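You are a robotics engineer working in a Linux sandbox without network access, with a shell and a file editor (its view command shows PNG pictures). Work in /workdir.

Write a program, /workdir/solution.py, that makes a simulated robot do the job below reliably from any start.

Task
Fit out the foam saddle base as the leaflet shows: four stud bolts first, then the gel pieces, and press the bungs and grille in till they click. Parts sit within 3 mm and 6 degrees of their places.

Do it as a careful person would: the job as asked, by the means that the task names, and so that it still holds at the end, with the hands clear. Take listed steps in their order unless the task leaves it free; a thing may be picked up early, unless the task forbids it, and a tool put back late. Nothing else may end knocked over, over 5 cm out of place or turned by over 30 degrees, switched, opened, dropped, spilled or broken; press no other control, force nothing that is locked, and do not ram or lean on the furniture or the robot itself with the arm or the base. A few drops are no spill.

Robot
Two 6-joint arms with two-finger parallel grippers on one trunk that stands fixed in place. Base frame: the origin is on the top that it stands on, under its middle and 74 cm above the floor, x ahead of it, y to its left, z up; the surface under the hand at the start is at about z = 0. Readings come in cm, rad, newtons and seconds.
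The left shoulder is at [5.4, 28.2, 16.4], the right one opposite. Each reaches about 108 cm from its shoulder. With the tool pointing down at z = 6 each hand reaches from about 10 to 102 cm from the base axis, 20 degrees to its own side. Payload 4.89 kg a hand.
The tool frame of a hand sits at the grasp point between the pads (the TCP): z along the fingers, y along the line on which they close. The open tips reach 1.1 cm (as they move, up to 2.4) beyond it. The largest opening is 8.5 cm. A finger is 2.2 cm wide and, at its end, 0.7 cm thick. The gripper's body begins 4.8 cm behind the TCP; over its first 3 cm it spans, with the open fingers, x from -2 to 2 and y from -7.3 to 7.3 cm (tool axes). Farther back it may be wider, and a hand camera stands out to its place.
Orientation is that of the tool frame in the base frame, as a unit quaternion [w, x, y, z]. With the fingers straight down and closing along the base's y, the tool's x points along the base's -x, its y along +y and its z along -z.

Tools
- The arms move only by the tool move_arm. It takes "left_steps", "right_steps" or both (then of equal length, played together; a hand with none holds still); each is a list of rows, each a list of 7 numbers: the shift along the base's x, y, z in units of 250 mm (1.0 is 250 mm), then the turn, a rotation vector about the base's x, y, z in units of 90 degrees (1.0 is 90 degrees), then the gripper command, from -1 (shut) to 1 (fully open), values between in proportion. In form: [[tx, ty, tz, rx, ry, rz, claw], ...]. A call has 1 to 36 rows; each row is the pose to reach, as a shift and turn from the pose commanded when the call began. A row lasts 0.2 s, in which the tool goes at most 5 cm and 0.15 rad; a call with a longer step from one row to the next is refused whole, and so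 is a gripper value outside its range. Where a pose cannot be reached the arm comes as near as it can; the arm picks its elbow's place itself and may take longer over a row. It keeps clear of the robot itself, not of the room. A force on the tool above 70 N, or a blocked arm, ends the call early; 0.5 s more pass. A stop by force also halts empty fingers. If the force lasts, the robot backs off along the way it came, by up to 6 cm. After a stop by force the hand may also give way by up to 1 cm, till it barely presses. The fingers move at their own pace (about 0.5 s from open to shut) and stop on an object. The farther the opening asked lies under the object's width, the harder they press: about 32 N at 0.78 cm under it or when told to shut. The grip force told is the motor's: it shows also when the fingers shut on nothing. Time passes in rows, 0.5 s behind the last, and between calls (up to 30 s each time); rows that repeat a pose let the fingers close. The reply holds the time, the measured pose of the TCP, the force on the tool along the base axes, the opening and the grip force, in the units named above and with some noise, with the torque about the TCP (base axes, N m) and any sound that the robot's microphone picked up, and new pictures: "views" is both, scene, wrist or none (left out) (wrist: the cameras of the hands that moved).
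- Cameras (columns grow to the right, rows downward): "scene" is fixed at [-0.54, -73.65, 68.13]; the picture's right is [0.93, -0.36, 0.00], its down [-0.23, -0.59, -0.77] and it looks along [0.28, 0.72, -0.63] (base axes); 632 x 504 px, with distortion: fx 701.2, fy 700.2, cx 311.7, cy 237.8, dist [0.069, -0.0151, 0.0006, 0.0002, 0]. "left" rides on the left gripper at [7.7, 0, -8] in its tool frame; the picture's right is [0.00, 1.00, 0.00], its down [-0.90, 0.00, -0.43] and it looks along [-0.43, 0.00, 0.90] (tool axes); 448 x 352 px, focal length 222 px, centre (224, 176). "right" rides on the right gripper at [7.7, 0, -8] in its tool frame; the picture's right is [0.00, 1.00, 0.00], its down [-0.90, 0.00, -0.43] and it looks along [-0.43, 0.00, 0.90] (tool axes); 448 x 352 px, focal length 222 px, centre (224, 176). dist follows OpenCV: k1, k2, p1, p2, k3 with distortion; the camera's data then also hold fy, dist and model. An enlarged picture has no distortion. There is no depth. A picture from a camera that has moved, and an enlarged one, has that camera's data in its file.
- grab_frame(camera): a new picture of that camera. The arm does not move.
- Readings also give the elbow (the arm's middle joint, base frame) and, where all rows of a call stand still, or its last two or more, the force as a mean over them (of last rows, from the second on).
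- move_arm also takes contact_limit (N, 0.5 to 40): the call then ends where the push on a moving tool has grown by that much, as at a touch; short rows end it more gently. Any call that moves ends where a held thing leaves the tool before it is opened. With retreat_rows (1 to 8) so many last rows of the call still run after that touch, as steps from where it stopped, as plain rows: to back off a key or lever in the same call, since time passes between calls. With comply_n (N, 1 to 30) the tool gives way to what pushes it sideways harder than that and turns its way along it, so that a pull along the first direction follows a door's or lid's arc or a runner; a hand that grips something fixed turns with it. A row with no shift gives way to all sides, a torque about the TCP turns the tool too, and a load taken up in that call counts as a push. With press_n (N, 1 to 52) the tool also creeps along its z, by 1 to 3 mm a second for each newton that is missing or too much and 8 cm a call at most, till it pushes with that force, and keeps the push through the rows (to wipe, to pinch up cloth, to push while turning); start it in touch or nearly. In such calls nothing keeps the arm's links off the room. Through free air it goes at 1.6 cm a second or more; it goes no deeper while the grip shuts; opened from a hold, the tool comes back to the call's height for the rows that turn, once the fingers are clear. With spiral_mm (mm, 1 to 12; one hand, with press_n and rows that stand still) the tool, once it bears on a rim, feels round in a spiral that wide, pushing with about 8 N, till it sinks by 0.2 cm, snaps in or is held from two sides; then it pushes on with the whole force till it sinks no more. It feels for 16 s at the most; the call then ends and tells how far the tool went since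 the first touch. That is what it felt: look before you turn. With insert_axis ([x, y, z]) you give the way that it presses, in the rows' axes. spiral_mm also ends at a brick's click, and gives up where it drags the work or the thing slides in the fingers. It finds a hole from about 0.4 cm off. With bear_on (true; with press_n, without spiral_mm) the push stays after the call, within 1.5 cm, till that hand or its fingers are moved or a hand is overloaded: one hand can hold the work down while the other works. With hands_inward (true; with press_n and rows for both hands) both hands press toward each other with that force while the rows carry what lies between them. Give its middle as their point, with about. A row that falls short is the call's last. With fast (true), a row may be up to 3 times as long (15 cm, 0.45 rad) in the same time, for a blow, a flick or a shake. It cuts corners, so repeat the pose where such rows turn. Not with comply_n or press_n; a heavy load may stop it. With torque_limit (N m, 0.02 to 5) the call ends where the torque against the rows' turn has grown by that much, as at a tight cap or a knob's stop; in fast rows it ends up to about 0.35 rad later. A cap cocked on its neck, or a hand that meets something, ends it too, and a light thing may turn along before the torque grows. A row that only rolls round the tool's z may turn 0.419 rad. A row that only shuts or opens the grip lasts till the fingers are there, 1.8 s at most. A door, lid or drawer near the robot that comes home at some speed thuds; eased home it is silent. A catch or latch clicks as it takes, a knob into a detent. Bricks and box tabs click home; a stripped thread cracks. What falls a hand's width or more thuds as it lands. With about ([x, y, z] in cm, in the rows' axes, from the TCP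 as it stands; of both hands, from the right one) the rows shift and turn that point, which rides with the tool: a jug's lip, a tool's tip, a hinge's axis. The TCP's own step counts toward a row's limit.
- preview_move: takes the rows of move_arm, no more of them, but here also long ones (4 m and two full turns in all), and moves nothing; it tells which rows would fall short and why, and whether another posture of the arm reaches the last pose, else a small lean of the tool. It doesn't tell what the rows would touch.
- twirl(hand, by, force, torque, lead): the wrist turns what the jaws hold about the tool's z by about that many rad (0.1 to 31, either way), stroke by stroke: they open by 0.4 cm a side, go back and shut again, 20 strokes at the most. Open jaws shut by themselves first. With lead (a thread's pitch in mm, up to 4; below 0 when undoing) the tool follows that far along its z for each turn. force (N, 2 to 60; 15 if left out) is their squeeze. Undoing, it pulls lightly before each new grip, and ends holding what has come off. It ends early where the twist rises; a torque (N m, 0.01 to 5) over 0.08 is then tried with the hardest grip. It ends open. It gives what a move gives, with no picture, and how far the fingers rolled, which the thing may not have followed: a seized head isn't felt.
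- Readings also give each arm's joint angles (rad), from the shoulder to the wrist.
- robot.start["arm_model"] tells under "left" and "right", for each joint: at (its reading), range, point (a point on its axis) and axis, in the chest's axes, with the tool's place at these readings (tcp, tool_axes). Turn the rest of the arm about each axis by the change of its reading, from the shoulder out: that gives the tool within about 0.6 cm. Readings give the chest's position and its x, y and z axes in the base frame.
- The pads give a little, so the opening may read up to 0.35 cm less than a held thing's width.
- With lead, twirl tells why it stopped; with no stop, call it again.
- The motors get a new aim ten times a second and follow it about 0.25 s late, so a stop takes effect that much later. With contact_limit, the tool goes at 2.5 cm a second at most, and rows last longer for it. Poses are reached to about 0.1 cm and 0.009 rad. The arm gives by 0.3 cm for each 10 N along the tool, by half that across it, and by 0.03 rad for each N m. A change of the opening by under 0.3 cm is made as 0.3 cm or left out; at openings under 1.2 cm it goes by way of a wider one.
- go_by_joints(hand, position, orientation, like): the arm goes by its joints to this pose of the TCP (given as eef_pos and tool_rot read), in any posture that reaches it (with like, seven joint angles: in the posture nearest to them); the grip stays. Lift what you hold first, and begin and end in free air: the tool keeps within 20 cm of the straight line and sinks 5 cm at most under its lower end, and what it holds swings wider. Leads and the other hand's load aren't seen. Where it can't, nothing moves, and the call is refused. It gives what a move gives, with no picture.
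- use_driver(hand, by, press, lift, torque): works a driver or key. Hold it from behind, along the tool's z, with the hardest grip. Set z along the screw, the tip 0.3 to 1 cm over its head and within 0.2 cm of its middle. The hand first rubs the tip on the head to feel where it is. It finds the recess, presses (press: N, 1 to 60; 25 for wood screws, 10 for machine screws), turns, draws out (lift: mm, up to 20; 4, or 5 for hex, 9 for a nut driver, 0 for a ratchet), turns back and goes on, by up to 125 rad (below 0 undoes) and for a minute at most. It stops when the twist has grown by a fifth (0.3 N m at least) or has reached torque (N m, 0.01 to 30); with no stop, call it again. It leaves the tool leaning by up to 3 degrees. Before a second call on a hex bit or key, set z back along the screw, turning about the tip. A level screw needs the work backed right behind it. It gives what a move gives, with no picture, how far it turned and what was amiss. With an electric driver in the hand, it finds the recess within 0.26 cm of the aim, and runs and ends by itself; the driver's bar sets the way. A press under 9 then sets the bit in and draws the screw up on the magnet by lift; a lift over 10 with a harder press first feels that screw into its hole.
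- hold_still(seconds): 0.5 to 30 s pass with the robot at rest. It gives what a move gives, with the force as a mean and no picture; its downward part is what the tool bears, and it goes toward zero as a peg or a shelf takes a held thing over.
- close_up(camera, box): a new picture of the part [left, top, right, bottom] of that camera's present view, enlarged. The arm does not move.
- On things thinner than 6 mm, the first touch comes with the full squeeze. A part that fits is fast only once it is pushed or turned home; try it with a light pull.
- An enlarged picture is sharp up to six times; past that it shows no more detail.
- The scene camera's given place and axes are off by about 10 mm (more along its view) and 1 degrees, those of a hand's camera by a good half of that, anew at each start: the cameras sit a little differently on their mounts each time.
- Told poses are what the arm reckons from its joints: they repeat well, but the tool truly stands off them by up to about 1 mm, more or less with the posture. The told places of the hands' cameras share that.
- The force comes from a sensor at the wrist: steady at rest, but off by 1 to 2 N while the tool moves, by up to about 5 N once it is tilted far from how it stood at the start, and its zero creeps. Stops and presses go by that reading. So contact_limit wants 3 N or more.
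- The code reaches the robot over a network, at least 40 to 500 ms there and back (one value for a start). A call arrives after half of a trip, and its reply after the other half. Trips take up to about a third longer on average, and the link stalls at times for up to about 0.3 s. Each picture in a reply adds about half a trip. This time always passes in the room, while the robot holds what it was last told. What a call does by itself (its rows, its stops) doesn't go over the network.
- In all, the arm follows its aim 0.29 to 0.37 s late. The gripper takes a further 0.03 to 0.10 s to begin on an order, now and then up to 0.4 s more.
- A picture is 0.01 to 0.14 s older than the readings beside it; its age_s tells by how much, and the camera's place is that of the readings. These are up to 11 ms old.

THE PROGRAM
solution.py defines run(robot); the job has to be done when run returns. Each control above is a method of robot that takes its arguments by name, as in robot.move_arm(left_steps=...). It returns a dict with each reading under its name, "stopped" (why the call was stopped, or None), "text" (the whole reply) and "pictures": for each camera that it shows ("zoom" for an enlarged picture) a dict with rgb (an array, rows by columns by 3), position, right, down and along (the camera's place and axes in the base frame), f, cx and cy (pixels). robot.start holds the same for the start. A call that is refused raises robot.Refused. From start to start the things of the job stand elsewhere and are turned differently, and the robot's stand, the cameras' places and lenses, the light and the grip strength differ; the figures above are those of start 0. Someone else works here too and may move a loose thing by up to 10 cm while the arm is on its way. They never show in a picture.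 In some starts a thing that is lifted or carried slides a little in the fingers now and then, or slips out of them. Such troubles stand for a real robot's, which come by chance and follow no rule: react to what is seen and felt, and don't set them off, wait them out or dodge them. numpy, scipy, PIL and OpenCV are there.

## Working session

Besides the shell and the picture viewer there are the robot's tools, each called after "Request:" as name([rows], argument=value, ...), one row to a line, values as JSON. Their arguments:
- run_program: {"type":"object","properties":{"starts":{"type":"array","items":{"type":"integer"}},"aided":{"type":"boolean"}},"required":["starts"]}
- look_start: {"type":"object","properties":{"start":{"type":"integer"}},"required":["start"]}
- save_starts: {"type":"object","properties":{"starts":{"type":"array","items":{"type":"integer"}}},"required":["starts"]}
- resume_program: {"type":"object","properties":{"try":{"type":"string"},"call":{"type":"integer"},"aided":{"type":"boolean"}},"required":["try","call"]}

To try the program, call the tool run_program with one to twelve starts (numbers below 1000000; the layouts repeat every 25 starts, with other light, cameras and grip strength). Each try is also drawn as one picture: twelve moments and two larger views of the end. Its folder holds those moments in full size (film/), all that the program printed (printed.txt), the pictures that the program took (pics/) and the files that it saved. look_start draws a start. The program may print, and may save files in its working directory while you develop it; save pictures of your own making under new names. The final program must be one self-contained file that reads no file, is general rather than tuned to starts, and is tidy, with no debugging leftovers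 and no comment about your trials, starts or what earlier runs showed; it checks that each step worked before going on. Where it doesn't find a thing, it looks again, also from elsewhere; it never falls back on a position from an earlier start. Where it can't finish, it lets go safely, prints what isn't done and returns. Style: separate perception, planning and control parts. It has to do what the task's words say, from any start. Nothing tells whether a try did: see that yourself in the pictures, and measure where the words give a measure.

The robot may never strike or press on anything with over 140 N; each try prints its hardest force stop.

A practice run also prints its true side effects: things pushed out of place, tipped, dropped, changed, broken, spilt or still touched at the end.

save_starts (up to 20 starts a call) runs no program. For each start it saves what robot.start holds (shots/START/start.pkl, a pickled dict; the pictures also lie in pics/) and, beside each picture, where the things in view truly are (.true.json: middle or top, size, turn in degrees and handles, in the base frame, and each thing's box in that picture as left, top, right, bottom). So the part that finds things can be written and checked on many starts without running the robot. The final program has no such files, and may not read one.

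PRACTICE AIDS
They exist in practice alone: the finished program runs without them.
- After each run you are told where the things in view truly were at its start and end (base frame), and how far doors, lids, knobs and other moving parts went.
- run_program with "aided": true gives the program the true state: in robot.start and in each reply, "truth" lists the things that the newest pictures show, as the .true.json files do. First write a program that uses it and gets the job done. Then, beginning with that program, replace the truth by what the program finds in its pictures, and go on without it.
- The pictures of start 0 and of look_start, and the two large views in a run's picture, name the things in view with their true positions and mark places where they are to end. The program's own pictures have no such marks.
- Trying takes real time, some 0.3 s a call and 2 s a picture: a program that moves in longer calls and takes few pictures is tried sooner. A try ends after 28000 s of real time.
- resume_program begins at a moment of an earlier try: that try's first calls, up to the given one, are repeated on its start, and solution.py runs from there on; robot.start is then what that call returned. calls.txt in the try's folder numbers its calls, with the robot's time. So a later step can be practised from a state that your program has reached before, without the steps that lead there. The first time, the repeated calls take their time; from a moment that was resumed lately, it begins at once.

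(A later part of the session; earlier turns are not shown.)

```bash
cd /workdir/dev/src; cat 00* 10* 15*
```

```text
"""Fit out the foam saddle base: stud bolts, gel pads and strips, then bungs and grille.

Lengths are in cm, angles in rad, forces in N.  Poses are 4 x 4 matrices in the base frame.
The file has five parts: geometry, models, perception, planning and control.
"""
from contextlib import contextmanager, suppress
from dataclasses import dataclass, replace
from functools import lru_cache
from itertools import chain, islice, product, tee

import cv2
import numpy as np
from numpy.linalg import inv, norm
from scipy.spatial.transform import Rotation

# ======================================================================================
# Geometry
# ======================================================================================

X, Y, Z = np.eye(3)
DOWN = np.diag([-1.0, 1.0, -1.0])  # the tool pointing down, camera toward the robot


def turn(vector):
    return cv2.Rodrigues(np.asarray(vector, float))[0]


def turn_vector(rotation):
    return Rotation.from_matrix(rotation).as_rotvec()


def turn_between(a, b):
    """The shortest rotation that takes the unit vector a to b."""
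    axis = np.cross(a, b)
    return turn(axis / max(norm(axis), 1e-9) * np.arctan2(norm(axis), a @ b))


def frame(rotation=np.eye(3), position=(0.0, 0.0, 0.0)):
    pose = np.eye(4)
    pose[:3, :3], pose[:3, 3] = rotation, position
    return pose


def flat(x, y, z, yaw=0.0):
    return frame(turn(Z * yaw), (x, y, z))


def shifted(pose, shift):
    return frame(pose[:3, :3], pose[:3, 3] + shift)


def nudged(pose, step):
    """The pose after a shift step[:3] and a turn step[3:], both in its own axes."""
    return pose @ frame(turn(step[3:]), step[:3])


def step_between(a, b):
    """The step for which nudged(a, step) is b."""
    change = inv(a) @ b
    return np.r_[change[:3, 3], turn_vector(change[:3, :3])]


def place(pose, points):
    return np.asarray(points, float) @ pose[:3, :3].T + pose[:3, 3]


def unit(vectors):
    return vectors / np.maximum(norm(vectors, axis=-1, keepdims=True), 1e-9)


def wrap(angle):
    return (angle + np.pi) % (2 * np.pi) - np.pi


def bearing(vector):
    return np.arctan2(vector[1], vector[0])


def angle_between(a, b):
    return np.arccos(np.clip(a @ b, -1, 1))


def cheapest_first(ranked):
    """The options of these (cost, option) pairs in order, without the impossible ones."""
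    return [option for cost, option in sorted(ranked, key=lambda pair: pair[0]) if cost < np.inf]


def egg(half_length, half_width, taper, corners):
    t = np.arange(corners) * 2 * np.pi / corners
    return np.c_[half_length * np.cos(t), half_width * np.sin(t) * (1 - taper * np.cos(t))]


def disc(radius, corners=32):
    return egg(radius, radius, 0, corners)


def stadium(length, width):
    t = np.linspace(-np.pi / 2, np.pi / 2, 9)
    end = np.c_[length - width + width * np.cos(t), width * np.sin(t)] / 2
    return np.r_[end, -end]


def rectangle(x0, x1, y0, y1):
    return np.array([[x0, y0], [x1, y0], [x1, y1], [x0, y1]], float)


def at_height(outline, z):
    return np.c_[outline, np.full(len(outline), z)]


def box_points(xs, ys, zs, pitch):
    """Points about `pitch` apart on the faces of a box."""
    spans = np.array([xs, ys, zs], float)
    axes = [np.linspace(a, b, int(np.ceil(abs(b - a) / pitch)) + 1) for a, b in spans]
    grid = np.stack(np.meshgrid(*axes), -1).reshape(-1, 3)
    return grid[(np.isclose(grid, spans[:, 0]) | np.isclose(grid, spans[:, 1])).any(1)]


def along_loop(loop, spacing):
    """Evenly spaced points on a closed polygon, and its direction at each."""
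    sides = np.roll(loop, -1, 0) - loop
    lengths = norm(sides, axis=1)
    ends = np.cumsum(lengths)
    count = int(ends[-1] / spacing) + 1
    at = (np.arange(count) + 0.5) / count * ends[-1]
    side = np.searchsorted(ends, at)
    direction = unit(sides[side])
    return loop[side] + direction * (at - ends[side] + lengths[side])[:, None], direction


# ======================================================================================
# Models: the kit, the work board and the hand
# ======================================================================================

@dataclass(eq=False)
class Kind:
    """A sort of part.  Its frame is in the middle of its underside, x along it, z up."""
    name: str
    colour: str
    length: float
    width: float
    height: float
    solids: list          # convex pieces, as corner points
    seatings: int         # ways round that it fits its seat; 0 if it is round
    grip: tuple           # the point that is to lie between the fingers
    guided: float = 0.75  # its recess guides it from this far above its place
    catch: float = 0.0    # it stops this far above its place until it is pressed to a click
    marks: tuple = ()     # outlines that show on its top alone

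    @property
    def size(self):
        return max(self.length, self.height)

    @property
    def caught_at_mouth(self):
        return self.catch > self.guided

    @property
    def corners(self):
        return np.vstack(self.solids)

    @property
    def core(self):
        """Points well inside it."""
        return np.vstack([0.6 * solid[::3] + 0.4 * solid.mean(0) for solid in self.solids])

    def face(self, height):
        return self.corners[self.corners[:, 2] == height]

    def middle(self, pose):
        return place(pose, Z * self.height / 2)


def prism(outline, profile):
    """Corners of a solid whose outline(inset) is stacked at the (height, inset) pairs."""
    return np.vstack([at_height(outline(inset), z) for z, inset in profile])


def pad_outline(inset):
    return egg(3.8 - inset, 2.5 - inset, 0.18, 20)


def strip_outline(inset):
    return stadium(5.3 - 2 * inset, 1.9 - 2 * inset)


def grille_outline(inset):
    return stadium(6.5 - 2 * inset, 2.1 - 2 * inset)


def bung_outline(inset):
    return disc(1.19 - inset)


GEL_PROFILE = [(0, 0.14), (0.15, 0), (1.2, 0), (1.49, 0.12), (1.6, 0.4)]
BUNG_PROFILE = [(0, 0.14), (0.15, 0), (1.48, 0), (1.565, 0.035), (1.6, 0.12)]
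GRILLE_PROFILE = [(0, 0.15), (0.15, 0), (1.56, 0), (1.6, 0.04)]
GRILLE_SLOTS = [at_height(rectangle(x - 0.14, x + 0.14, -0.59, 0.59), 1.6)
                for x in np.linspace(-2.11, 2.11, 8)]
SHANK_WIDTH, BOLT_REST_TILT = 0.596, 81   # the latter in degrees, when it lies
BOLT_HEAD = prism(disc, [(4.0, 0.86), (4.03, 0.893), (4.61, 0.893), (4.7, 0.8)])
BOLT_SHANK = prism(disc, [(0, 0.19), (0.1, SHANK_WIDTH / 2), (4.1, SHANK_WIDTH / 2)])

BOLT = Kind("stud bolt", "metal", 1.8, 1.8, 4.7, [BOLT_HEAD, BOLT_SHANK],
            seatings=0, grip=(0, 0, 4.35), guided=3.4)
PAD = Kind("large gel pad", "blue", 7.6, 5.0, 1.6, [prism(pad_outline, GEL_PROFILE)],
           seatings=1, grip=(-0.6, 0, 1.05))
STRIP = Kind("slim gel strip", "blue", 5.3, 1.9, 1.6, [prism(strip_outline, GEL_PROFILE)],
             seatings=2, grip=(0, 0, 1.05))
BUNG = Kind("bung", "orange", 2.38, 2.38, 1.6, [prism(bung_outline, BUNG_PROFILE)],
            seatings=0, grip=(0, 0, 1.05), catch=0.9)
GRILLE = Kind("grille", "black", 6.5, 2.1, 1.6, [prism(grille_outline, GRILLE_PROFILE)],
              seatings=2, grip=(0, 0, 1.2), catch=0.1, marks=GRILLE_SLOTS)
KINDS = [BOLT, PAD, STRIP, BUNG, GRILLE]

# The saddle frame lies in the flat top of the base, with x toward its nose.  The board frame
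# is where the saddle frame is as long as the base lies midway between the board's pegs.
SADDLE_TOP, BOARD_TOP = 7.5, 1.2                   # over the table
POCKET_DEPTH, BORE_DEPTH, PLAY = 1.0, 1.9, 0.07
BORE_RADIUS = 0.96
FOAM_TINT = np.array([1.176, 1.054, 0.77])


@dataclass(eq=False)
class Seat:
    """Where a part belongs, and the rim of its recess, in the saddle frame."""
    name: str
    kind: Kind
    pose: np.ndarray
    rim: np.ndarray

    @property
    def depth(self):
        return -self.pose[2, 3]

    def covers(self, other):
        return norm((self.pose - other.pose)[:2, 3]) < 2 and self.depth < other.depth


def bore(where, x, y):
    return Seat(f"{where} {BOLT.name}", BOLT, flat(x, y, -BORE_DEPTH - BOLT_HEAD[:, 2].min()),
                at_height(disc(BORE_RADIUS) + (x, y), -POCKET_DEPTH))


def pocket(where, kind, outline, x, y, degrees=0):
    pose = flat(x, y, -POCKET_DEPTH, np.radians(degrees))
    return Seat(f"{where} {kind.name}", kind, pose,
                place(pose, at_height(outline(-PLAY), POCKET_DEPTH)))


SEATS = [  # in the order of the work
    bore("right", -7.2, -5.2), bore("left", -7.2, 5.2),
    bore("front nose", 11.2, 0), bore("rear nose", 7.0, 0),
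    pocket("left", PAD, pad_outline, -6.2, 5.2), pocket("right", PAD, pad_outline, -6.2, -5.2),
    pocket("left", STRIP, strip_outline, 1.39, 3.7, -26),
    pocket("right", STRIP, strip_outline, 1.39, -3.7, 26),
    pocket("front", BUNG, bung_outline, 11.2, 0), pocket("rear", BUNG, bung_outline, 7.0, 0),
    pocket("vent", GRILLE, grille_outline, -3.9, 0)]

SADDLE_SIDE = np.array([(-12.3, 3.0), (-11.8, 6.0), (-10.5, 8.3), (-8.5, 9.9), (-6.0, 10.45),
                        (-3.5, 9.9), (-1.0, 8.7), (2.0, 6.8), (5.0, 5.2), (8.0, 4.3),
                        (11.0, 3.8), (13.0, 3.1), (14.2, 2.0), (14.75, 0.7)])
SADDLE_OUTLINE = np.r_[SADDLE_SIDE, SADDLE_SIDE[::-1] * (1, -1)]
BOARD_OUTLINE = rectangle(-15.5, 16.5, -31, 31)
RACK_OUTLINE, RACK_TOP = rectangle(-13.5, -3.5, 16.5, 26.5), 3.5
PEGS = [(x, side * y) for x, y in [(-11.6, 8.8), (-0.6, 9.6), (11.4, 4.6)] for side in (1, -1)]
PEG_RADIUS, PEG_TOP = 0.75, 4.6
LEAFLET_FOOT, LEAFLET_SLOPE, LEAFLET_TOP = 18.4, 1.75, 27.0
WALL_OUTLINE, WALL_TOP = rectangle(35, 50, -75, 75), 200.0
TABLE_MIDDLE = np.array([30.0, 2.0, SADDLE_TOP])
OPEN_SPACE = 42.0   # up to this far ahead the hand is clear of the wall however it is turned

UPPER_ARM, FOREARM, WRIST_OFFSET, WRIST_LENGTH, HAND_LENGTH = 42.5, 39.2, 13.4, 10.0, 24.2
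LINK_RADIUS, PLINTH_RADIUS, PLINTH_TOP = 6.5, 9.2, 28.0
TRUNK = [at_height(rectangle(-13, 8, -4.5, 4.5), 10), at_height(rectangle(-13, 0, -2.5, 2.5), 60)]
FULL_OPENING, FINGER_HALF_WIDTH = 8.5, 1.1
RELEASE = 0.8   # how much wider than a part the fingers open to let it go
CAMERA_TILT = np.radians(25.48)
CAMERA_MOUNT = frame(turn(-Y * CAMERA_TILT) @ turn(Z * np.pi / 2), (7.69, 0, -8.02))


def tip_reach(opening):
    """How far the finger tips stand beyond the TCP; they swing on parallel links."""
    return np.sqrt(5.75 ** 2 - (opening / 2 - 0.55) ** 2) - 3.3


def finger_boxes(opening):
    """The fingers as boxes (x span, y span, z span) in the tool frame, tips first."""
    tip, half = tip_reach(opening), opening / 2
    shapes = [(FINGER_HALF_WIDTH, half, half + 0.75, tip - 1.7, tip),
              (FINGER_HALF_WIDTH, half, half + 1.6, tip - 3.8, tip - 1.7),
              (2.0, half, min(half + 4.5, 7.3), -4.8, tip - 3.8),
              (2.0, 0, 7.3, -8.0, -4.8)]
    return [((-x, x), (side * y0, side * y1), (z0, z1))
            for x, y0, y1, z0, z1 in shapes for side in (1, -1)]


BODY_BOXES = [((-4.2, 4.2), (-4.8, 4.8), (-29, -7.8)), ((4.2, 10.5), (-2.6, 2.6), (-14, -6.8))]


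@dataclass(eq=False)
class Part:
    """A loose part as it was last seen."""
    kind: Kind
    pose: np.ndarray
    quality: float = 1.0

    @property
    def middle(self):
        return self.kind.middle(self.pose)

    @property
    def solids(self):
        return [place(self.pose, solid) for solid in self.kind.solids]

    @property
    def upright(self):
        return self.pose[2, 2] > 0.8

    def facing(self, way):
        """The same outline in space, with that face as its top which looks this way."""
        if self.pose[:3, 2] @ way > 0:
            return self
        return replace(self, pose=self.pose @ frame(turn(X * np.pi), Z * self.kind.height))

    def overlaps(self, other):
        mine, theirs = (place(part.pose, np.linspace((0, 0, 0.5), part.kind.grip, 5))
                        for part in (self, other))
        gaps = norm(mine[:, None] - theirs, axis=2)
        reach = 0.7 if self.kind is BOLT else 0.8 * self.kind.width
        return gaps.min() < reach or gaps[-1, -1] < 1.5


LEVELS = (SADDLE_TOP, SADDLE_TOP - POCKET_DEPTH, RACK_TOP, BOARD_TOP, 0.0)


class Terrain:
    """A height map of the table with the board, the saddle, the leaflet and given solids."""
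    PITCH, CORNER, CELLS = 0.1, np.array([-50.0, -75.0]), (1500, 1000)

    def __init__(self, board, saddle, solids=()):
        self.board, self.to_board, self.saddle = board, inv(board), saddle
        self.map = np.zeros(self.CELLS, np.float32)
        ahead = self.CORNER[0] + self.PITCH * np.arange(self.CELLS[1]) - LEAFLET_FOOT
        self.raise_to(rectangle(LEAFLET_FOOT, 50, -36, 36), 1.0)
        self.map *= np.clip(1 + ahead * LEAFLET_SLOPE, 0, LEAFLET_TOP).astype(np.float32)
        self.raise_to(WALL_OUTLINE, WALL_TOP)
        self.raise_to(BOARD_OUTLINE, BOARD_TOP)
        self.raise_to(RACK_OUTLINE, RACK_TOP)
        for peg in PEGS:
            self.raise_to(disc(PEG_RADIUS) + peg, PEG_TOP)
        crept = self.to_board @ saddle
        self.raise_to(place(crept, at_height(SADDLE_OUTLINE, 0)), SADDLE_TOP)
        for seat in SEATS:
            cv2.fillPoly(self.map, [self.cells(place(crept, seat.rim))], SADDLE_TOP - POCKET_DEPTH)
        for solid in solids:
            outline = cv2.convexHull(place(self.to_board, solid)[:, :2].astype(np.float32))
            self.raise_to(outline[:, 0], solid[:, 2].max())
        self.widened = {0: self.map}

    @classmethod
    def unseen(cls):
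        """The table before it has been looked at: the leaflet might stand anywhere."""
        terrain = cls(np.eye(4), np.eye(4))
        terrain.map[:] = LEAFLET_TOP
        return terrain

    def cells(self, local):
        cells = ((local[..., :2] - self.CORNER) / self.PITCH).round().astype(np.int32)
        return np.clip(cells, 0, np.array(self.CELLS[::-1], np.int32) - 1)

    def raise_to(self, outline, z):
        cells = self.cells(outline)
        (left, top), (right, bottom) = cells.min(0), cells.max(0) + 1
        patch = self.map[top:bottom, left:right]
        shape = cv2.fillPoly(np.zeros_like(patch), [cells - cells.min(0)], float(z))
        np.maximum(patch, shape, out=patch)

    def height(self, points, radius=0):
        """The greatest height within a radius of each point."""
        if radius not in self.widened:
            size = 2 * round(radius / self.PITCH) + 1
            brush = cv2.getStructuringElement(cv2.MORPH_ELLIPSE, (size, size))
            self.widened[radius] = cv2.dilate(self.map, brush)
        cells = self.cells(place(self.to_board, points))
        return self.widened[radius][cells[..., 1], cells[..., 0]]

    def clearance(self, points, radius=0):
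        return (points[..., 2] - self.height(points, radius)).min()

    def bears(self, part):
        """Whether a part could rest where it seems to be: neither sunk in nor afloat."""
        core = place(part.pose, part.kind.core)
        return ((core[:, 2] > self.height(core) - 0.1).mean() > 0.6
                and self.clearance(np.vstack(part.solids), 0.2) < 0.7)

    def hides(self, points, camera):
        """Which points cannot be seen from the camera's position."""
        steps = np.array([0.1, 0.7, 1.5, 2.5, 4, 6, 9, 13])[:, None, None]
        way = points + unit(camera - points) * steps
        return (way[..., 2] < self.height(way) - 0.25).any(0)

    def in_work_area(self, point):
        x, y, _ = place(self.to_board, point)
        return (-40 < x < LEAFLET_FOOT + (12 if abs(y) > 36 else 0.5) and abs(y) < 58
                and self.height(point) < SADDLE_TOP + 4)

    def levels_near(self, point):
        heights = self.height(point + at_height(np.r_[disc(1.5), disc(4)], 0))
        return [level for level in LEVELS if (abs(heights - level) < 0.05).any()]

    def under(self, picture, pixel, lift):
        """The point on a pixel's ray that lies `lift` over the terrain."""
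        for level in LEVELS:
            point = picture.on_level(pixel, level + lift)[0]
            if self.height(point) > level - 0.05:
                break
        return point
```

```bash
cd /workdir/dev/src; cat 20* 22* 24*
```

```text
# ======================================================================================
# Perception
# ======================================================================================

def read_image(image, pixels):
    """Bilinear samples of an image at an (n, m, 2) array of pixel positions."""
    return cv2.remap(image, pixels.astype(np.float32), None, cv2.INTER_LINEAR,
                     borderMode=cv2.BORDER_REPLICATE)


class Camera:
    """What is known of a hand camera."""

    def __init__(self):
        self.eye = np.eye(4)      # its true pose, seen from the told one
        self.gain = np.ones(3)    # takes out its colour cast


class Picture:
    """A hand camera's picture with its geometry."""

    def __init__(self, data, camera, opening):
        axes = Rotation.from_matrix(np.c_[data["right"], data["down"], data["along"]])
        self.told = frame(axes.as_matrix(), data["position"])
        self.pose = self.told @ camera.eye
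        self.tool = self.told @ inv(CAMERA_MOUNT)
        self.focal = data["f"]
        self.centre = np.array([data["cx"], data["cy"]]) - 0.5
        balanced = np.minimum(data["rgb"] * camera.gain, 255 * camera.gain.min())
        self.rgb = cv2.GaussianBlur(np.float32(balanced), (0, 0), 0.8)
        self.size = np.array(self.rgb.shape[1::-1])
        boxes = [place(self.tool, list(product(*box))) for box in finger_boxes(opening)]
        self.fingers = self.cover(boxes, 2 + int(self.focal / 200))

    def project(self, points, camera=None):
        camera = self.pose if camera is None else camera
        local = (points - camera[:3, 3]) @ camera[:3, :3]
        return local[..., :2] / np.maximum(local[..., 2:], 0.1) * self.focal + self.centre

    def on_level(self, pixels, z):
        """Where the rays through these pixels meet the level z."""
        rays = at_height((np.atleast_2d(pixels) - self.centre) / self.focal, 1.0)
        rays = rays @ self.pose[:3, :3].T
        return self.pose[:3, 3] + rays * (z - self.pose[2, 3]) / np.minimum(rays[:, 2:], -0.05)

    def scale(self, point):
        """Pixels per cm at a point."""
        return self.focal / max((point - self.pose[:3, 3]) @ self.pose[:3, 2], 0.1)

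    @property
    def table_scale(self):
        return self.focal * max(-self.pose[2, 2], 0.7) / max(self.pose[2, 3] - 2, 10)

    def cover(self, solids, margin=0):
        """Mask of what these convex solids cover."""
        mask = np.zeros(self.rgb.shape[:2], np.uint8)
        for solid in solids:
            pixels = np.clip(self.project(solid), -9000, 9000).round().astype(np.int32)
            cv2.fillConvexPoly(mask, cv2.convexHull(pixels), 1)
        return cv2.dilate(mask, np.ones((2 * margin + 1,) * 2, np.uint8)).astype(bool)

    def shows(self, pixels, hidden):
        """Which pixel positions are inside the picture and outside the mask `hidden`."""
        column, row = np.moveaxis(np.clip(pixels, 0, self.size - 1).round().astype(int), -1, 0)
        return ((pixels > 3) & (pixels < self.size - 4)).all(-1) & ~hidden[row, column]


def ramp(values, none, full):
    return np.clip((values - none) / (full - none), 0, 1).astype(np.float32)


def likeness(picture, colour):
    """How much each pixel looks like this material, from 0 to 1."""
    red, green, blue = np.moveaxis(picture.rgb, 2, 0)
    warm, reddish = (red - blue) / (red + blue + 10), (red - green) / (red + green + 10)
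    grey = picture.rgb.mean(2)
    if colour == "blue":
        return ramp(-warm, 0.08, 0.42)
    if colour == "orange":
        return ramp(reddish, 0.12, 0.3)
    greenish = (2 * green - red - blue) / (2 * green + red + blue + 10)
    neutral = ramp(abs(warm), 0.2, 0.1)
    if colour == "metal":
        return neutral * ramp(greenish, 0.042, 0.022) * ramp(grey, 40, 60)
    shade = grey / np.percentile(grey, 60)
    return neutral * np.maximum(ramp(shade, 1.0, 0.7) * ramp(greenish, 0.035, 0.015),
                                ramp(shade, 0.45, 0.3))


def grain(picture):
    """The usual colour change from one pixel to the next where there is no edge."""
    return float(np.median(norm(np.diff(picture.rgb[::4], axis=1), axis=2))) + 0.15


def find_edges(image, pixels, normals, reach, floor):
    """Distance along each outward normal to the outline that the image shows near there.

    A one-channel image must fall across the outline; a colour image need only change.
    Of several clear edges the nearer and outer one wins.  Also tells where one was found.
    """
    steps = np.arange(-np.ceil(reach) - 1, np.ceil(reach) + 1.1, 0.5)
    profile = read_image(image, pixels[:, None] + normals[:, None] * steps[:, None])
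    change = profile[:, :-2] - profile[:, 2:]
    strength = norm(change, axis=2) if change.ndim == 3 else change
    before, here, after = strength[:, :-2], strength[:, 1:-1], strength[:, 2:]
    steps = steps[2:-2]
    peaks = (here >= before) & (here > after) & (here > floor)
    clear = np.maximum(0.25 * here.max(1, keepdims=True), floor)
    merit = peaks * here / (abs(here) + clear) * np.exp(-0.5 * (steps / reach - 0.25) ** 2)
    best = np.arange(len(pixels)), merit.argmax(1)
    bend = np.minimum(before[best] - 2 * here[best] + after[best], -1e-6)
    return steps[best[1]] + np.clip((before[best] - after[best]) / bend, -1, 1) / 4, peaks[best]


def change_across(image, pixels, ways):
    before, after = read_image(image, np.array([pixels - 1.5 * ways, pixels + 1.5 * ways]))
    return norm((after - before).reshape(len(pixels), -1), axis=1)


@dataclass
class Edges:
    """Model points paired with the picture's edges that they should lie on."""
    picture: Picture
    points: np.ndarray
    pixels: np.ndarray
    normals: np.ndarray
    sought: int

    @classmethod
    def search(cls, picture, image, floor, reach, points, pixels, normals):
        if not len(points):
            return cls(picture, points, pixels, normals, 0)
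        offsets, found = find_edges(image, pixels, normals, reach, floor)
        pixels = pixels + normals * offsets[:, None]
        across, along = (change_across(image, pixels, way)
                         for way in (normals, normals[:, ::-1] * (1, -1)))
        found &= along < 0.5 * across
        return cls(picture, points[found], pixels[found], normals[found], len(points))

    def misses(self, pose, camera=None):
        seen = self.picture.project(place(pose, self.points), camera)
        return ((seen - self.pixels) * self.normals).sum(1)


def robust_step(misses, size, spread, prior):
    """The step that makes misses(step) small, ignoring outliers, and prior(step) small."""
    probes = np.eye(size) * 1e-4
    step = np.zeros(size)
    (miss, slope), (pull, pull_slope) = [
        (f(step), np.transpose([f(probe) - f(step) for probe in probes]) / 1e-4)
        for f in (misses, prior)]
    for width in (3 * spread, 2 * spread, spread, spread):
        weighted = slope.T / (1 + ((miss + slope @ step) / width) ** 2)
        step = -np.linalg.solve(weighted @ slope + pull_slope.T @ pull_slope,
                                weighted @ miss + pull_slope.T @ pull)
    return step


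def fit_pose(pose, edges, spread, expected, slack):
    """The pose that fits the edges best and is within about `slack` of the expected one."""
    step = robust_step(lambda s: np.concatenate([e.misses(nudged(pose, s)) for e in edges]),
                       6, spread, lambda s: step_between(expected, nudged(pose, s)) / slack)
    return nudged(pose, step)


def agreement(pose, edges, tolerance):
    """The share of the sought points that lie on an edge, if each view may be a little off."""
    hits = 0
    for view in edges:
        misses = view.misses(pose)
        shift = robust_step(lambda s: misses + view.normals @ s, 2, tolerance, lambda s: s)
        hits += np.exp(-((misses + view.normals @ shift) / tolerance) ** 2).sum()
    return hits / max(sum(view.sought for view in edges), 30)


def loop_samples(picture, pose, loops, spacing, hidden):
    """Points on closed loops at a pose, their pixels and normals, outside the mask `hidden`."""
    samples = [along_loop(loop, spacing) for loop in loops]
    points, directions = (np.vstack(each) for each in zip(*samples))
    pixels = picture.project(place(pose, points))
    ahead = unit(picture.project(place(pose, points + 0.01 * directions)) - pixels)
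    normals, seen = ahead[:, ::-1] * (-1, 1), picture.shows(pixels, hidden)
    return points[seen], pixels[seen], normals[seen]


def loop_edges(picture, pose, loops, spacing, reach, hidden):
    """The edges that the picture shows near such loops."""
    return Edges.search(picture, picture.rgb, 3 * grain(picture), reach,
                        *loop_samples(picture, pose, loops, spacing, hidden))


def hull_of(picture, pose, solid):
    """Those corners of a convex solid at a pose that make its outline, clockwise."""
    pixels = picture.project(place(pose, solid)).astype(np.float32)
    return solid[cv2.convexHull(pixels, returnPoints=False)[:, 0]]


def seat_loops(picture, saddle, fitted):
    """The outlines that the saddle shows: bare rims, and rims with a part standing out."""
    loops = []
    for seat in SEATS:
        if seat.kind is not BOLT:
            corners = place(seat.pose, seat.kind.corners)
            proud = corners[(corners[:, 2] > 0) & (seat in fitted)]
            loops.append(hull_of(picture, saddle, np.r_[seat.rim, proud])[::-1])
        elif any(pad.kind is PAD and pad.covers(seat) and pad not in fitted for pad in SEATS):
            loops.append(seat.rim)
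    return loops


def fit_saddle(picture, saddle, loops, reaches, slack, covering=()):
    """The saddle's pose refined on these outlines, and how well they agree."""
    expected, hidden = saddle, picture.fingers | picture.cover(covering, 3)
    for reach in reaches:
        edges = [loop_edges(picture, saddle, loops, 0.18, reach, hidden)]
        saddle = fit_pose(saddle, edges, reach / 4, expected, np.array(slack))
    return saddle, agreement(saddle, edges, 1.2)


def snap_saddle(picture, guess, fitted=()):
    """Fit the saddle from a guess that may be a cm or two off."""
    loops, slack = seat_loops(picture, guess, fitted), (2, 2, 0.5, 0.005, 0.005, 0.1)
    fits = [fit_saddle(picture, guess @ flat(x, y, 0), loops, (8, 6, 4, 3, 2), slack)
            for x, y in product((0, -0.9, 0.9), repeat=2)]
    return max(fits, key=lambda fit: fit[1])


def follow_saddle(picture, saddle, fitted, reaches, covering):
    """The saddle's pose after it has crept a little on its board, or None if it isn't there."""
    saddle, quality = fit_saddle(picture, levelled(saddle), seat_loops(picture, saddle, fitted),
                                 reaches, (0.3, 0.3, 0.01, 1e-5, 1e-5, 0.02), covering)
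    bare = [seat.rim for seat in SEATS if seat.kind is not BOLT and seat not in fitted]
    if bare:    # fitted parts have some play, so the bare rims have the last word
        slack = (0.05, 0.05, 1e-3, 1e-5, 1e-5, 1e-3)
        saddle, _ = fit_saddle(picture, saddle, bare, (3, 2), slack, covering)
    return saddle if quality > 0.45 else None


def blobs(mask, least):
    """The pixel positions of each patch of the mask with at least so many pixels."""
    count, labels, stats, _ = cv2.connectedComponentsWithStats(mask.astype(np.uint8))
    return [np.argwhere(labels == i)[:, ::-1] for i in range(1, count)
            if stats[i, cv2.CC_STAT_AREA] >= least]


def footprint(picture, pixels, z):
    """Middle, heading, length and width of a patch, laid out on the level z."""
    hull = picture.on_level(cv2.convexHull(pixels.astype(np.float32))[:, 0], z)[:, :2]
    m = cv2.moments(hull.astype(np.float32))
    yaw = 0.5 * np.arctan2(2 * m["mu11"], m["mu20"] - m["mu02"])
    length, width = np.ptp(hull @ turn(Z * yaw)[:2, :2], axis=0)
    return np.r_[np.array([m["m10"], m["m01"]]) / max(m["m00"], 1e-6), z], yaw, length, width


def find_saddle(picture, fitted):
    """The saddle's pose in a picture from high above, or None."""
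    red, _, blue = np.moveaxis(picture.rgb, 2, 0)
    warmth = red - blue * np.median(red / (blue + 1))   # whatever the camera's colour cast
    for least in (30, 45, 20, 60, 12):
        mask = cv2.morphologyEx((warmth > least).astype(np.uint8), cv2.MORPH_OPEN, np.ones((3, 3)))
        for pixels in blobs(mask, 1200):
            middle, yaw, length, width = footprint(picture, pixels, SADDLE_TOP)
            if 21 < length < 33 and 15 < width < 26:
                for way in (0, np.pi):
                    guess = flat(*middle, yaw + way) @ flat(0.7, 0, 0)
                    saddle, quality = snap_saddle(picture, guess, fitted)
                    if quality > 0.6:
                        return saddle
    return None


def levelled(saddle):
    return flat(*saddle[:2, 3], SADDLE_TOP, bearing(saddle[:3, 0]))


def calibrate(pictures, saddle):
    """The camera's offset on its mount and the saddle's pose, from views all round it."""
    views = []
    for picture in pictures:
        seen, quality = snap_saddle(picture, saddle)
        if quality > 0.55:
            loops = seat_loops(picture, seen, ())
            views.append(loop_edges(picture, seen, loops, 0.18, 2, picture.fingers))
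    if len(views) < 3:
        return None
    # Unknowns: the camera's offset, the saddle's, and the arm's small error in each view.
    slack = np.r_[2, 2, 2, 0.03, 0.03, 0.03, 5, 5, 0.01, 1e-5, 1e-5, 0.3,
                  np.tile([0.08] * 3 + [0.0005] * 3, len(views))]
    saddle = levelled(saddle)

    def misses(x):
        eye, base, *errors = x.reshape(-1, 6)
        return np.concatenate([v.misses(nudged(saddle, base), nudged(v.picture.told, eye + error))
                               for v, error in zip(views, errors)])

    x = np.zeros(len(slack))
    for spread in (20, 2, 0.5):
        x = x + robust_step(lambda s: misses(x + s), len(x), spread, lambda s: (x + s) / slack)
    if np.median(abs(misses(x))) > 0.8:
        return None
    return nudged(np.eye(4), x[:6]), nudged(saddle, x[6:12])


def white_balance(pictures, saddle):
    """The colour gains that give the bare foam its usual tint."""
    bare = place(saddle, at_height(disc(1.0) + (2.5, 0), 0))
    colour = np.median([read_image(p.rgb, p.project(bare)[None]) for p in pictures], (0, 1, 2))
    return np.clip(FOAM_TINT * colour.mean() / colour, 0.8, 1.25)
```

```bash
cd /workdir/dev/src; cat 26* 28*
```

```text
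def silhouette(picture, solids, pose, spacing=0.12):
    """Points on the outline of convex solids at a pose, their pixels and outward normals."""
    hulls = []
    for solid in solids:
        loop = hull_of(picture, pose, solid)
        corners = picture.project(place(pose, loop))
        sides = unit(np.roll(corners, -1, 0) - corners)
        hulls.append((loop, corners, np.c_[sides[:, 1], -sides[:, 0]]))
    outlines = []
    for loop, _, _ in hulls:
        points, directions = along_loop(loop, spacing)
        pixels = picture.project(place(pose, points))
        ahead = unit(picture.project(place(pose, points + 0.01 * directions)) - pixels)
        outer = np.ones(len(points), bool)
        for other, corners, normals in hulls:
            if other is not loop:
                outer &= (pixels @ normals.T - (corners * normals).sum(1)).max(1) > 1
        outlines.append((points[outer], pixels[outer], np.c_[ahead[:, 1], -ahead[:, 0]][outer]))
    return [np.vstack(each) for each in zip(*outlines)]


class Tracker:
    """Fits the outline of one kind of part to a set of pictures."""

    def __init__(self, kind, pictures, terrain=None):
        self.kind, self.pictures, self.terrain = kind, pictures, terrain
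        self.likeness = [likeness(p, kind.colour) for p in pictures]
        self.plain = [(p.rgb, 2.5 * grain(p)) for p in pictures]
        self.tinted = self.plain if kind.colour == "metal" else [(i, 0.06) for i in self.likeness]

    def visible(self, picture, points):
        seen = picture.shows(picture.project(points), picture.fingers)
        return seen & ~self.terrain.hides(points, picture.pose[:3, 3]) if self.terrain else seen

    def edges(self, pose, reach, images):
        found = []
        for picture, (image, floor) in zip(self.pictures, images):
            points, pixels, normals = silhouette(picture, self.kind.solids, pose)
            seen = self.visible(picture, place(pose, points))
            span = np.clip(reach * picture.scale(pose[:3, 3]), 2, 60)
            found.append(Edges.search(picture, image, floor, span,
                                      points[seen], pixels[seen], normals[seen]))
        return found

    def filling(self, pose):
        """How much of the inside of the outline has the part's colour."""
        inside = place(pose, self.kind.core)
        samples = np.concatenate([
            read_image(image, picture.project(inside)[None])[0, self.visible(picture, inside)]
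            for picture, image in zip(self.pictures, self.likeness)])
        return samples.mean() if len(samples) else 0.0

    def marking(self, pose):
        """Above 0 if the marks of the part's top show where they should, below if they don't."""
        edges = [loop_edges(p, pose, self.kind.marks, 0.1, 2, p.fingers) for p in self.pictures
                 if self.kind.marks and unit(p.pose[:3, 3] - pose[:3, 3]) @ pose[:3, 2] > 0.3]
        return agreement(pose, edges, 1.0) - 0.3 if edges else 0.0

    def fit(self, pose, slack, coarse=(), fine=(0.12, 0.08, 0.05)):
        """The part found near a pose; the reaches say how far each round looks, in cm."""
        expected, slack = pose, np.array(slack)
        scale = np.median([p.scale(pose[:3, 3]) for p in self.pictures])
        for reaches, images in ((coarse, self.tinted), (fine, self.plain)):
            for reach in reaches:
                edges = self.edges(pose, reach, images)
                pose = fit_pose(pose, edges, max(reach * scale, 2) / 3, expected, slack)
        quality = agreement(pose, edges, 0.6 + 0.008 * scale) + 0.5 * self.marking(pose)
        return Part(self.kind, pose, float(quality * ramp(self.filling(pose), 0.15, 0.55)))


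LYING_FLAT = (1, 1, 0.02, 0.001, 0.001, 0.5)   # how far a fit may shift and turn from its guess
LYING_ASKEW = (1, 1, 0.3, 0.1, 0.1, 0.5)
TUMBLED = (1, 1, 1, 0.3, 0.3, 0.3)
TUMBLES = Rotation.random(1500, random_state=0).as_matrix()


def resting_on(kind, pose, level):
    return shifted(pose, Z * (level - place(pose, kind.corners)[:, 2].min()))


def about_middle(kind, rotation, middle):
    return frame(rotation, middle - rotation[:, 2] * kind.height / 2)


def rest_turns(kind, yaw):
    """The ways in which a part may lie along a heading, the upright ones first."""
    if kind is BUNG:
        return [np.eye(3)] + [turn(Z * a) @ turn(Y * np.pi / 2) for a in np.arange(4) * np.pi / 4]
    if kind is PAD:
        return [turn(Z * (yaw + way)) @ turn(X * roll) for roll in (0, np.pi) for way in (0, np.pi)]
    return [turn(Z * yaw) @ turn(X * roll * np.pi / 2) for roll in (0, 1, -1, 2)]


def lying_guesses(tracker, picture, pixels):
    """Poses, each with its slack, of a part that lies about flat and shows as this patch."""
    kind = tracker.kind
    z = tracker.terrain.under(picture, pixels.mean(0), kind.height / 2)[2]
    middle, yaw, length, width = footprint(picture, pixels, z)
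    if not (-1.3 < length - kind.length < 2.2 and -1.2 < width - kind.width < 1.8):
        return []
    return product([resting_on(kind, about_middle(kind, rotation, middle), z - kind.height / 2)
                    for rotation in rest_turns(kind, yaw)], (LYING_FLAT, LYING_ASKEW))


def outline_match(tracker, shapes):
    """For each set of corners, how well the part's colour ends where their outline does."""
    ways, match = disc(1, 16), 0
    for picture, like in zip(tracker.pictures, tracker.likeness):
        pixels = picture.project(shapes)
        rim = np.take_along_axis(pixels, (pixels @ ways.T).argmax(1)[..., None], 1)
        for offset in (-0.5, -0.3, -0.15, 0.15, 0.3, 0.5):
            around = rim + ways * offset * picture.scale(shapes[0, 0])
            match -= np.sign(offset) * read_image(like, around).sum(1)
    return match


def tumbled_guesses(tracker, picture, pixels):
    """The same for a part that may lean against something at any angle."""
    kind, terrain, guesses = tracker.kind, tracker.terrain, []
    centre = (pixels.min(0) + pixels.max(0)) / 2
    shapes = (kind.corners - Z * kind.height / 2) @ TUMBLES.transpose(0, 2, 1)
    for level in terrain.levels_near(terrain.under(picture, centre, kind.height)):
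        middles = picture.on_level(centre, level - shapes[..., 2].min(1, keepdims=True))
        match = outline_match(tracker, shapes + middles[:, None])
        guesses += [(-match[i], about_middle(kind, TUMBLES[i], middles[i]))
                    for i in np.argsort(-match)[:10]]
    borne = [pose for pose in cheapest_first(guesses) if terrain.bears(Part(kind, pose))]
    return product(borne[:10], [TUMBLED])


def find_coloured(tracker, wanted, guesses):
    """Parts of a kind that stands out by its colour, at places where wanted(point) holds."""
    parts, coarse, fine = [], (0.6, 0.4, 0.3, 0.2), (0.2, 0.12, 0.08, 0.05)
    for picture, like in zip(tracker.pictures, tracker.likeness):
        scale = picture.table_scale
        brush = cv2.getStructuringElement(cv2.MORPH_ELLIPSE, (2 * int(0.2 * scale) + 1,) * 2)
        for level in (0.5, 0.95, 0.15):
            mask = ((like > level) & ~picture.fingers).astype(np.uint8)
            mask = cv2.morphologyEx(mask, cv2.MORPH_CLOSE, brush)
            for pixels in blobs(cv2.morphologyEx(mask, cv2.MORPH_OPEN, brush), scale ** 2):
                middle = tracker.terrain.under(picture, pixels.mean(0), tracker.kind.height / 2)
                known = any(norm(middle - p.middle) < 1.8 and p.quality > 0.75 for p in parts)
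                if wanted(middle) and not known:
                    parts += [tracker.fit(pose, slack, coarse, fine)
                              for pose, slack in guesses(tracker, picture, pixels)]
    return parts


def edge_field(picture):
    """Edge direction as a doubled angle, at most 1 long however strong the edge is."""
    dx, dy = (cv2.Sobel(picture.rgb, cv2.CV_32F, *order) / 8 for order in ((1, 0), (0, 1)))
    blur = 0.07 * picture.table_scale
    doubled = cv2.GaussianBlur(np.dstack([(dx * dx - dy * dy).sum(2), 2 * (dx * dy).sum(2)]),
                               (0, 0), blur)
    energy = cv2.GaussianBlur((dx * dx + dy * dy).sum(2), (0, 0), blur) + (3 * grain(picture)) ** 2
    return (doubled[..., 0] + 1j * doubled[..., 1]) / energy * ~picture.fingers


def glints(picture, metal, terrain):
    """Places where something small and colourless stands out from its surroundings."""
    scale = picture.table_scale
    around = cv2.medianBlur(picture.rgb.astype(np.uint8), min(2 * int(2.2 * scale) + 1, 201))
    mask = (norm(picture.rgb - around, axis=2) > 22) & (metal > 0.5) & ~picture.fingers
    return [terrain.under(picture, pixel, lift) for pixels in blobs(mask, 0.12 * scale ** 2)
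            for pixel in pixels[len(pixels) // 8::max(int(scale ** 2), len(pixels) // 4)]
            for lift in (0.6, 2.3, 4.5)]


def standing_stances(levels):
    """Rotations and middle heights of a bolt that stands on its tip on one of these levels."""
    return [(np.eye(3), level + BOLT.height / 2) for level in {min(z, BOARD_TOP) for z in levels}]


def fallen_stances(levels):
    """The same for a bolt that stands on its head, lies, or leans over a step or in a bore."""
    stances = []
    for level in levels:
        leans = [(BOLT_REST_TILT, 0.65)]
        if any(0.5 < other - level < 1.5 for other in levels):
            leans += [(105, 1.4), (65, 1.3)]
        if level == SADDLE_TOP - POCKET_DEPTH:
            leans += [(53, 0.7), (39, 1.1)]
        stances += [(turn(X * np.pi), level + BOLT.height / 2)]
        stances += [(turn(Z * yaw) @ turn(Y * np.radians(tilt)), level + height)
                    for tilt, height in leans for yaw in np.radians(range(0, 360, 9))]
    return stances


def slide_bolt(views, pose, shifts):
    """Of these shifts of a bolt, the one that best matches the views, with its score."""
    sums, weights = np.zeros((2, 2, len(shifts)))
    standing = pose[2, 2] > 0.9
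    for picture, edges, metal in views:
        points, pixels, normals = silhouette(picture, BOLT.solids[:2 - standing], pose, 0.3)
        cores = place(pose, [BOLT.grip, Z * 2])
        slide = picture.project(cores[0] + shifts) - picture.project(cores[0])
        at = (np.r_[pixels, picture.project(cores)] + slide[:, None]).round().astype(int)
        inside = ((at >= 0) & (at < picture.size)).all(2)
        rows, columns = at[..., 1] * inside, at[..., 0] * inside
        match = (edges[rows, columns] * inside)[:, :-2] * (normals @ (1, -1j)) ** 2
        for i, piece in enumerate((points[:, 2] >= 4, points[:, 2] < 4)):
            sums[i] += match[:, piece].real.sum(1) * (0.3 + 0.7 * metal[rows, columns][:, i - 2])
            weights[i] += inside[:, :-2][:, piece].sum(1)
    scores = (sums / (weights + 8))[:2 - standing].min(0)
    return scores.max(), shifted(pose, shifts[scores.argmax()])


def swivel_bolt(views, pose):
    """The best match, with its score, among small turns and shifts of a bolt."""
    sideways = np.linspace(-0.15, 0.15, 7)
    shifts = np.array(list(product(sideways, sideways, (-0.1, 0, 0.1))))
    angles = [0] if pose[2, 2] > 0.9 else np.linspace(-0.08, 0.08, 5)
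    turned = [about_middle(BOLT, pose[:3, :3] @ turn((a, b, 0)), BOLT.middle(pose))
              for a, b in product(angles, repeat=2)]
    return max((slide_bolt(views, each, shifts) for each in turned), key=lambda match: match[0])


def find_bolts(tracker, wanted, stances):
    """Bolts, found by sliding their outline over the edges around each glint."""
    terrain, cell, guesses = tracker.terrain, 3.0, []
    views = [(p, edge_field(p), metal) for p, metal in zip(tracker.pictures, tracker.likeness)]
    cells = {tuple(np.round(spot[:2] / cell)) for picture, _, metal in views
             for spot in glints(picture, metal, terrain) if wanted(spot)}
    shifts = at_height(list(product(np.arange(-cell / 2, cell / 2, 0.15), repeat=2)), 0)
    for spot in (np.r_[np.array(index) * cell, 0] for index in sorted(cells)):
        corners = spot + shifts[::21] + Z * (terrain.height(spot) + 2)
        near = [view for view in views if tracker.visible(view[0], corners).any()]
        scored = [slide_bolt(near, about_middle(BOLT, rotation, spot + Z * height), shifts)
                  for rotation, height in stances(terrain.levels_near(spot))]
        scored = [(score, pose, near) for score, pose in scored
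                  if score > 0.1 and terrain.bears(Part(BOLT, pose))]
        guesses += sorted(scored, key=lambda guess: -guess[0])[:3]
    parts = []
    for _, pose, near in sorted(guesses, key=lambda guess: -guess[0])[:25]:
        score, pose = swivel_bolt(near, pose)
        tilt = 0.003 if abs(pose[2, 2]) > 0.9 else 0.03
        fit = tracker.fit(pose, (0.5, 0.5, 0.1, tilt, tilt, 0.01))
        parts.append(replace(fit, quality=(fit.quality + score) / 2))
    return parts


def find_parts(kind, pictures, terrain, wanted, count, least):
    """Up to `count` parts of a kind at places where wanted(point) holds, the surest first."""
    def best_of(fits, quality):
        kept = []
        for part in sorted(fits, key=lambda p: -p.quality - 0.04 * p.upright):
            if (part.quality > quality and wanted(part.middle) and terrain.bears(part)
                    and not any(map(part.overlaps, kept))):
                kept.append(part)
        return kept[:count]

    tracker = Tracker(kind, pictures, terrain)
    find, usual, unusual = ((find_bolts, standing_stances, fallen_stances) if kind is BOLT
                            else (find_coloured, lying_guesses, tumbled_guesses))
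    fits = find(tracker, wanted, usual)
    sure = best_of(fits, 0.45 if kind is BOLT else 2.7 * least)
    if len(sure) < count:
        fits += find(tracker, lambda point: wanted(point) and all(
            norm(point - part.middle) > 2 for part in sure), unusual)
    return best_of(fits, least)


HELD_FAST, HELD_LOOSELY = (0.2, 0.1, 0.02, 0.02, 0.01, 0.03), (0.3, 0.05, 0.04, 0.01, 0.1, 0.02)


def fit_held(picture, kind, hold):
    """The part in the hand, which may have slid or swung from the given hold."""
    pivot = frame(position=place(hold, kind.grip))
    solids = [place(inv(pivot) @ hold, solid) for solid in kind.solids]
    tracker = Tracker(replace(kind, solids=solids, marks=()), [picture])

    def fit_from(step, slack, reaches):
        fit = tracker.fit(nudged(picture.tool @ pivot, np.array(step, float)), slack, reaches)
        view = tracker.edges(fit.pose, 0.05, tracker.plain)[0]
        rows = silhouette(picture, solids, fit.pose)[1][:, 1]
        hits = view.pixels[abs(view.misses(fit.pose)) < 1.5, 1]
        open_ends = sum(not (abs(hits - end) < 3).any() for end in (rows.min(), rows.max()))
        return Part(kind, fit.pose @ inv(pivot) @ hold, fit.quality * 0.5 ** open_ends)

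    best = fit_from([0] * 6, HELD_FAST, (0.15,))
    if best.quality > (0.45 if kind is BOLT else 0.65):
        return best

    def merit(fit):
        slide = step_between(picture.tool @ pivot, fit.pose @ inv(hold) @ pivot)
        return fit.quality - 0.2 * norm(slide)

    steps = product((0, 0.5, -0.5), [0], (0, 0.3, 0.6, -0.3),
                    [0], (0, 0.15, -0.15, 0.35, -0.35), [0])
    return max([best] + [fit_from(step, HELD_LOOSELY, (0.3, 0.2)) for step in steps], key=merit)


def still_there(picture, part, terrain):
    slack = (0.2, 0.2, 0.05, 0.01, 0.01, 0.02)
    return Tracker(part.kind, [picture], terrain).fit(part.pose, slack, (0.2,)).quality > 0.2


def gloss(picture, part):
    """How strongly small highlights show on a gel piece's top; a flat face has only broad ones."""
    kind = part.kind
    rim, _ = along_loop(kind.face(kind.height), 0.15)
    points = np.vstack([rim * (share, share, 1) for share in np.linspace(0.2, 1, 9)])
    pixels = picture.project(place(part.pose, points))
    red, _, blue = read_image(cv2.GaussianBlur(picture.rgb, (0, 0), 1.5), pixels[None])[0].T
    whiteness = red / (blue + 1)
    degrees = [round(span / 1.6) for span in (kind.length, kind.width)]
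    broad = np.polynomial.polynomial.polyvander2d(points[:, 0], points[:, 1], degrees)
    return np.std(whiteness - broad @ np.linalg.lstsq(broad, whiteness, rcond=None)[0])


def chamfer(pictures, part):
    """How clearly the sharp rim of a part's underside shows within its outline."""
    edges = []
    for picture in pictures:
        inside = cv2.erode(picture.cover(part.solids).astype(np.uint8), np.ones((11, 11))) > 0
        detail = picture.rgb - cv2.GaussianBlur(picture.rgb, (0, 0), 2)
        hidden = picture.fingers | ~inside
        samples = loop_samples(picture, part.pose, [part.kind.face(0)], 0.1, hidden)
        edges.append(Edges.search(picture, detail, 2.5 * grain(picture), 3, *samples))
    return agreement(part.pose, edges, 1.0)


def tell_faces(pictures, part, expected_up):
    """Settle which face of a gel piece or a bung is its top, since their outlines don't tell.

    A gel piece has a domed, glossy top and a flat underside; a bung is chamfered below.
    """
    if part.kind in (BOLT, GRILLE):
        return part
    if abs(part.pose[2, 2]) < 0.5:
        return part.facing(expected_up)
    if part.kind is BUNG:
        return part.facing(-Z if chamfer(pictures, part.facing(-Z)) > 0.3 else Z)
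    return part.facing(Z if max(gloss(p, part.facing(Z)) for p in pictures) > 0.009 else -Z)


def top_cover(picture, kind, pose, lifts):
    """How much of a part's top shows in its colour, were it so much higher than the pose."""
    points = np.vstack([kind.face(kind.height) * (share, share, 1) for share in (0.3, 0.7, 0.9)])
    pixels = picture.project(place(pose, points + np.outer(lifts, Z)[:, None]))
    return read_image(likeness(picture, kind.colour), pixels).mean(1)


def is_seated(picture, seat, saddle):
    """Whether the picture shows a part in the seat, and a bolt sunk right in."""
    lifts = np.arange(0, 3.5, 0.1)
    cover = top_cover(picture, seat.kind, saddle @ seat.pose, lifts)
    if seat.kind is BOLT:
        return cover.max() > 0.35 and lifts[cover.argmax()] < 0.45
    return cover[lifts < POCKET_DEPTH].max() > 0.5
```

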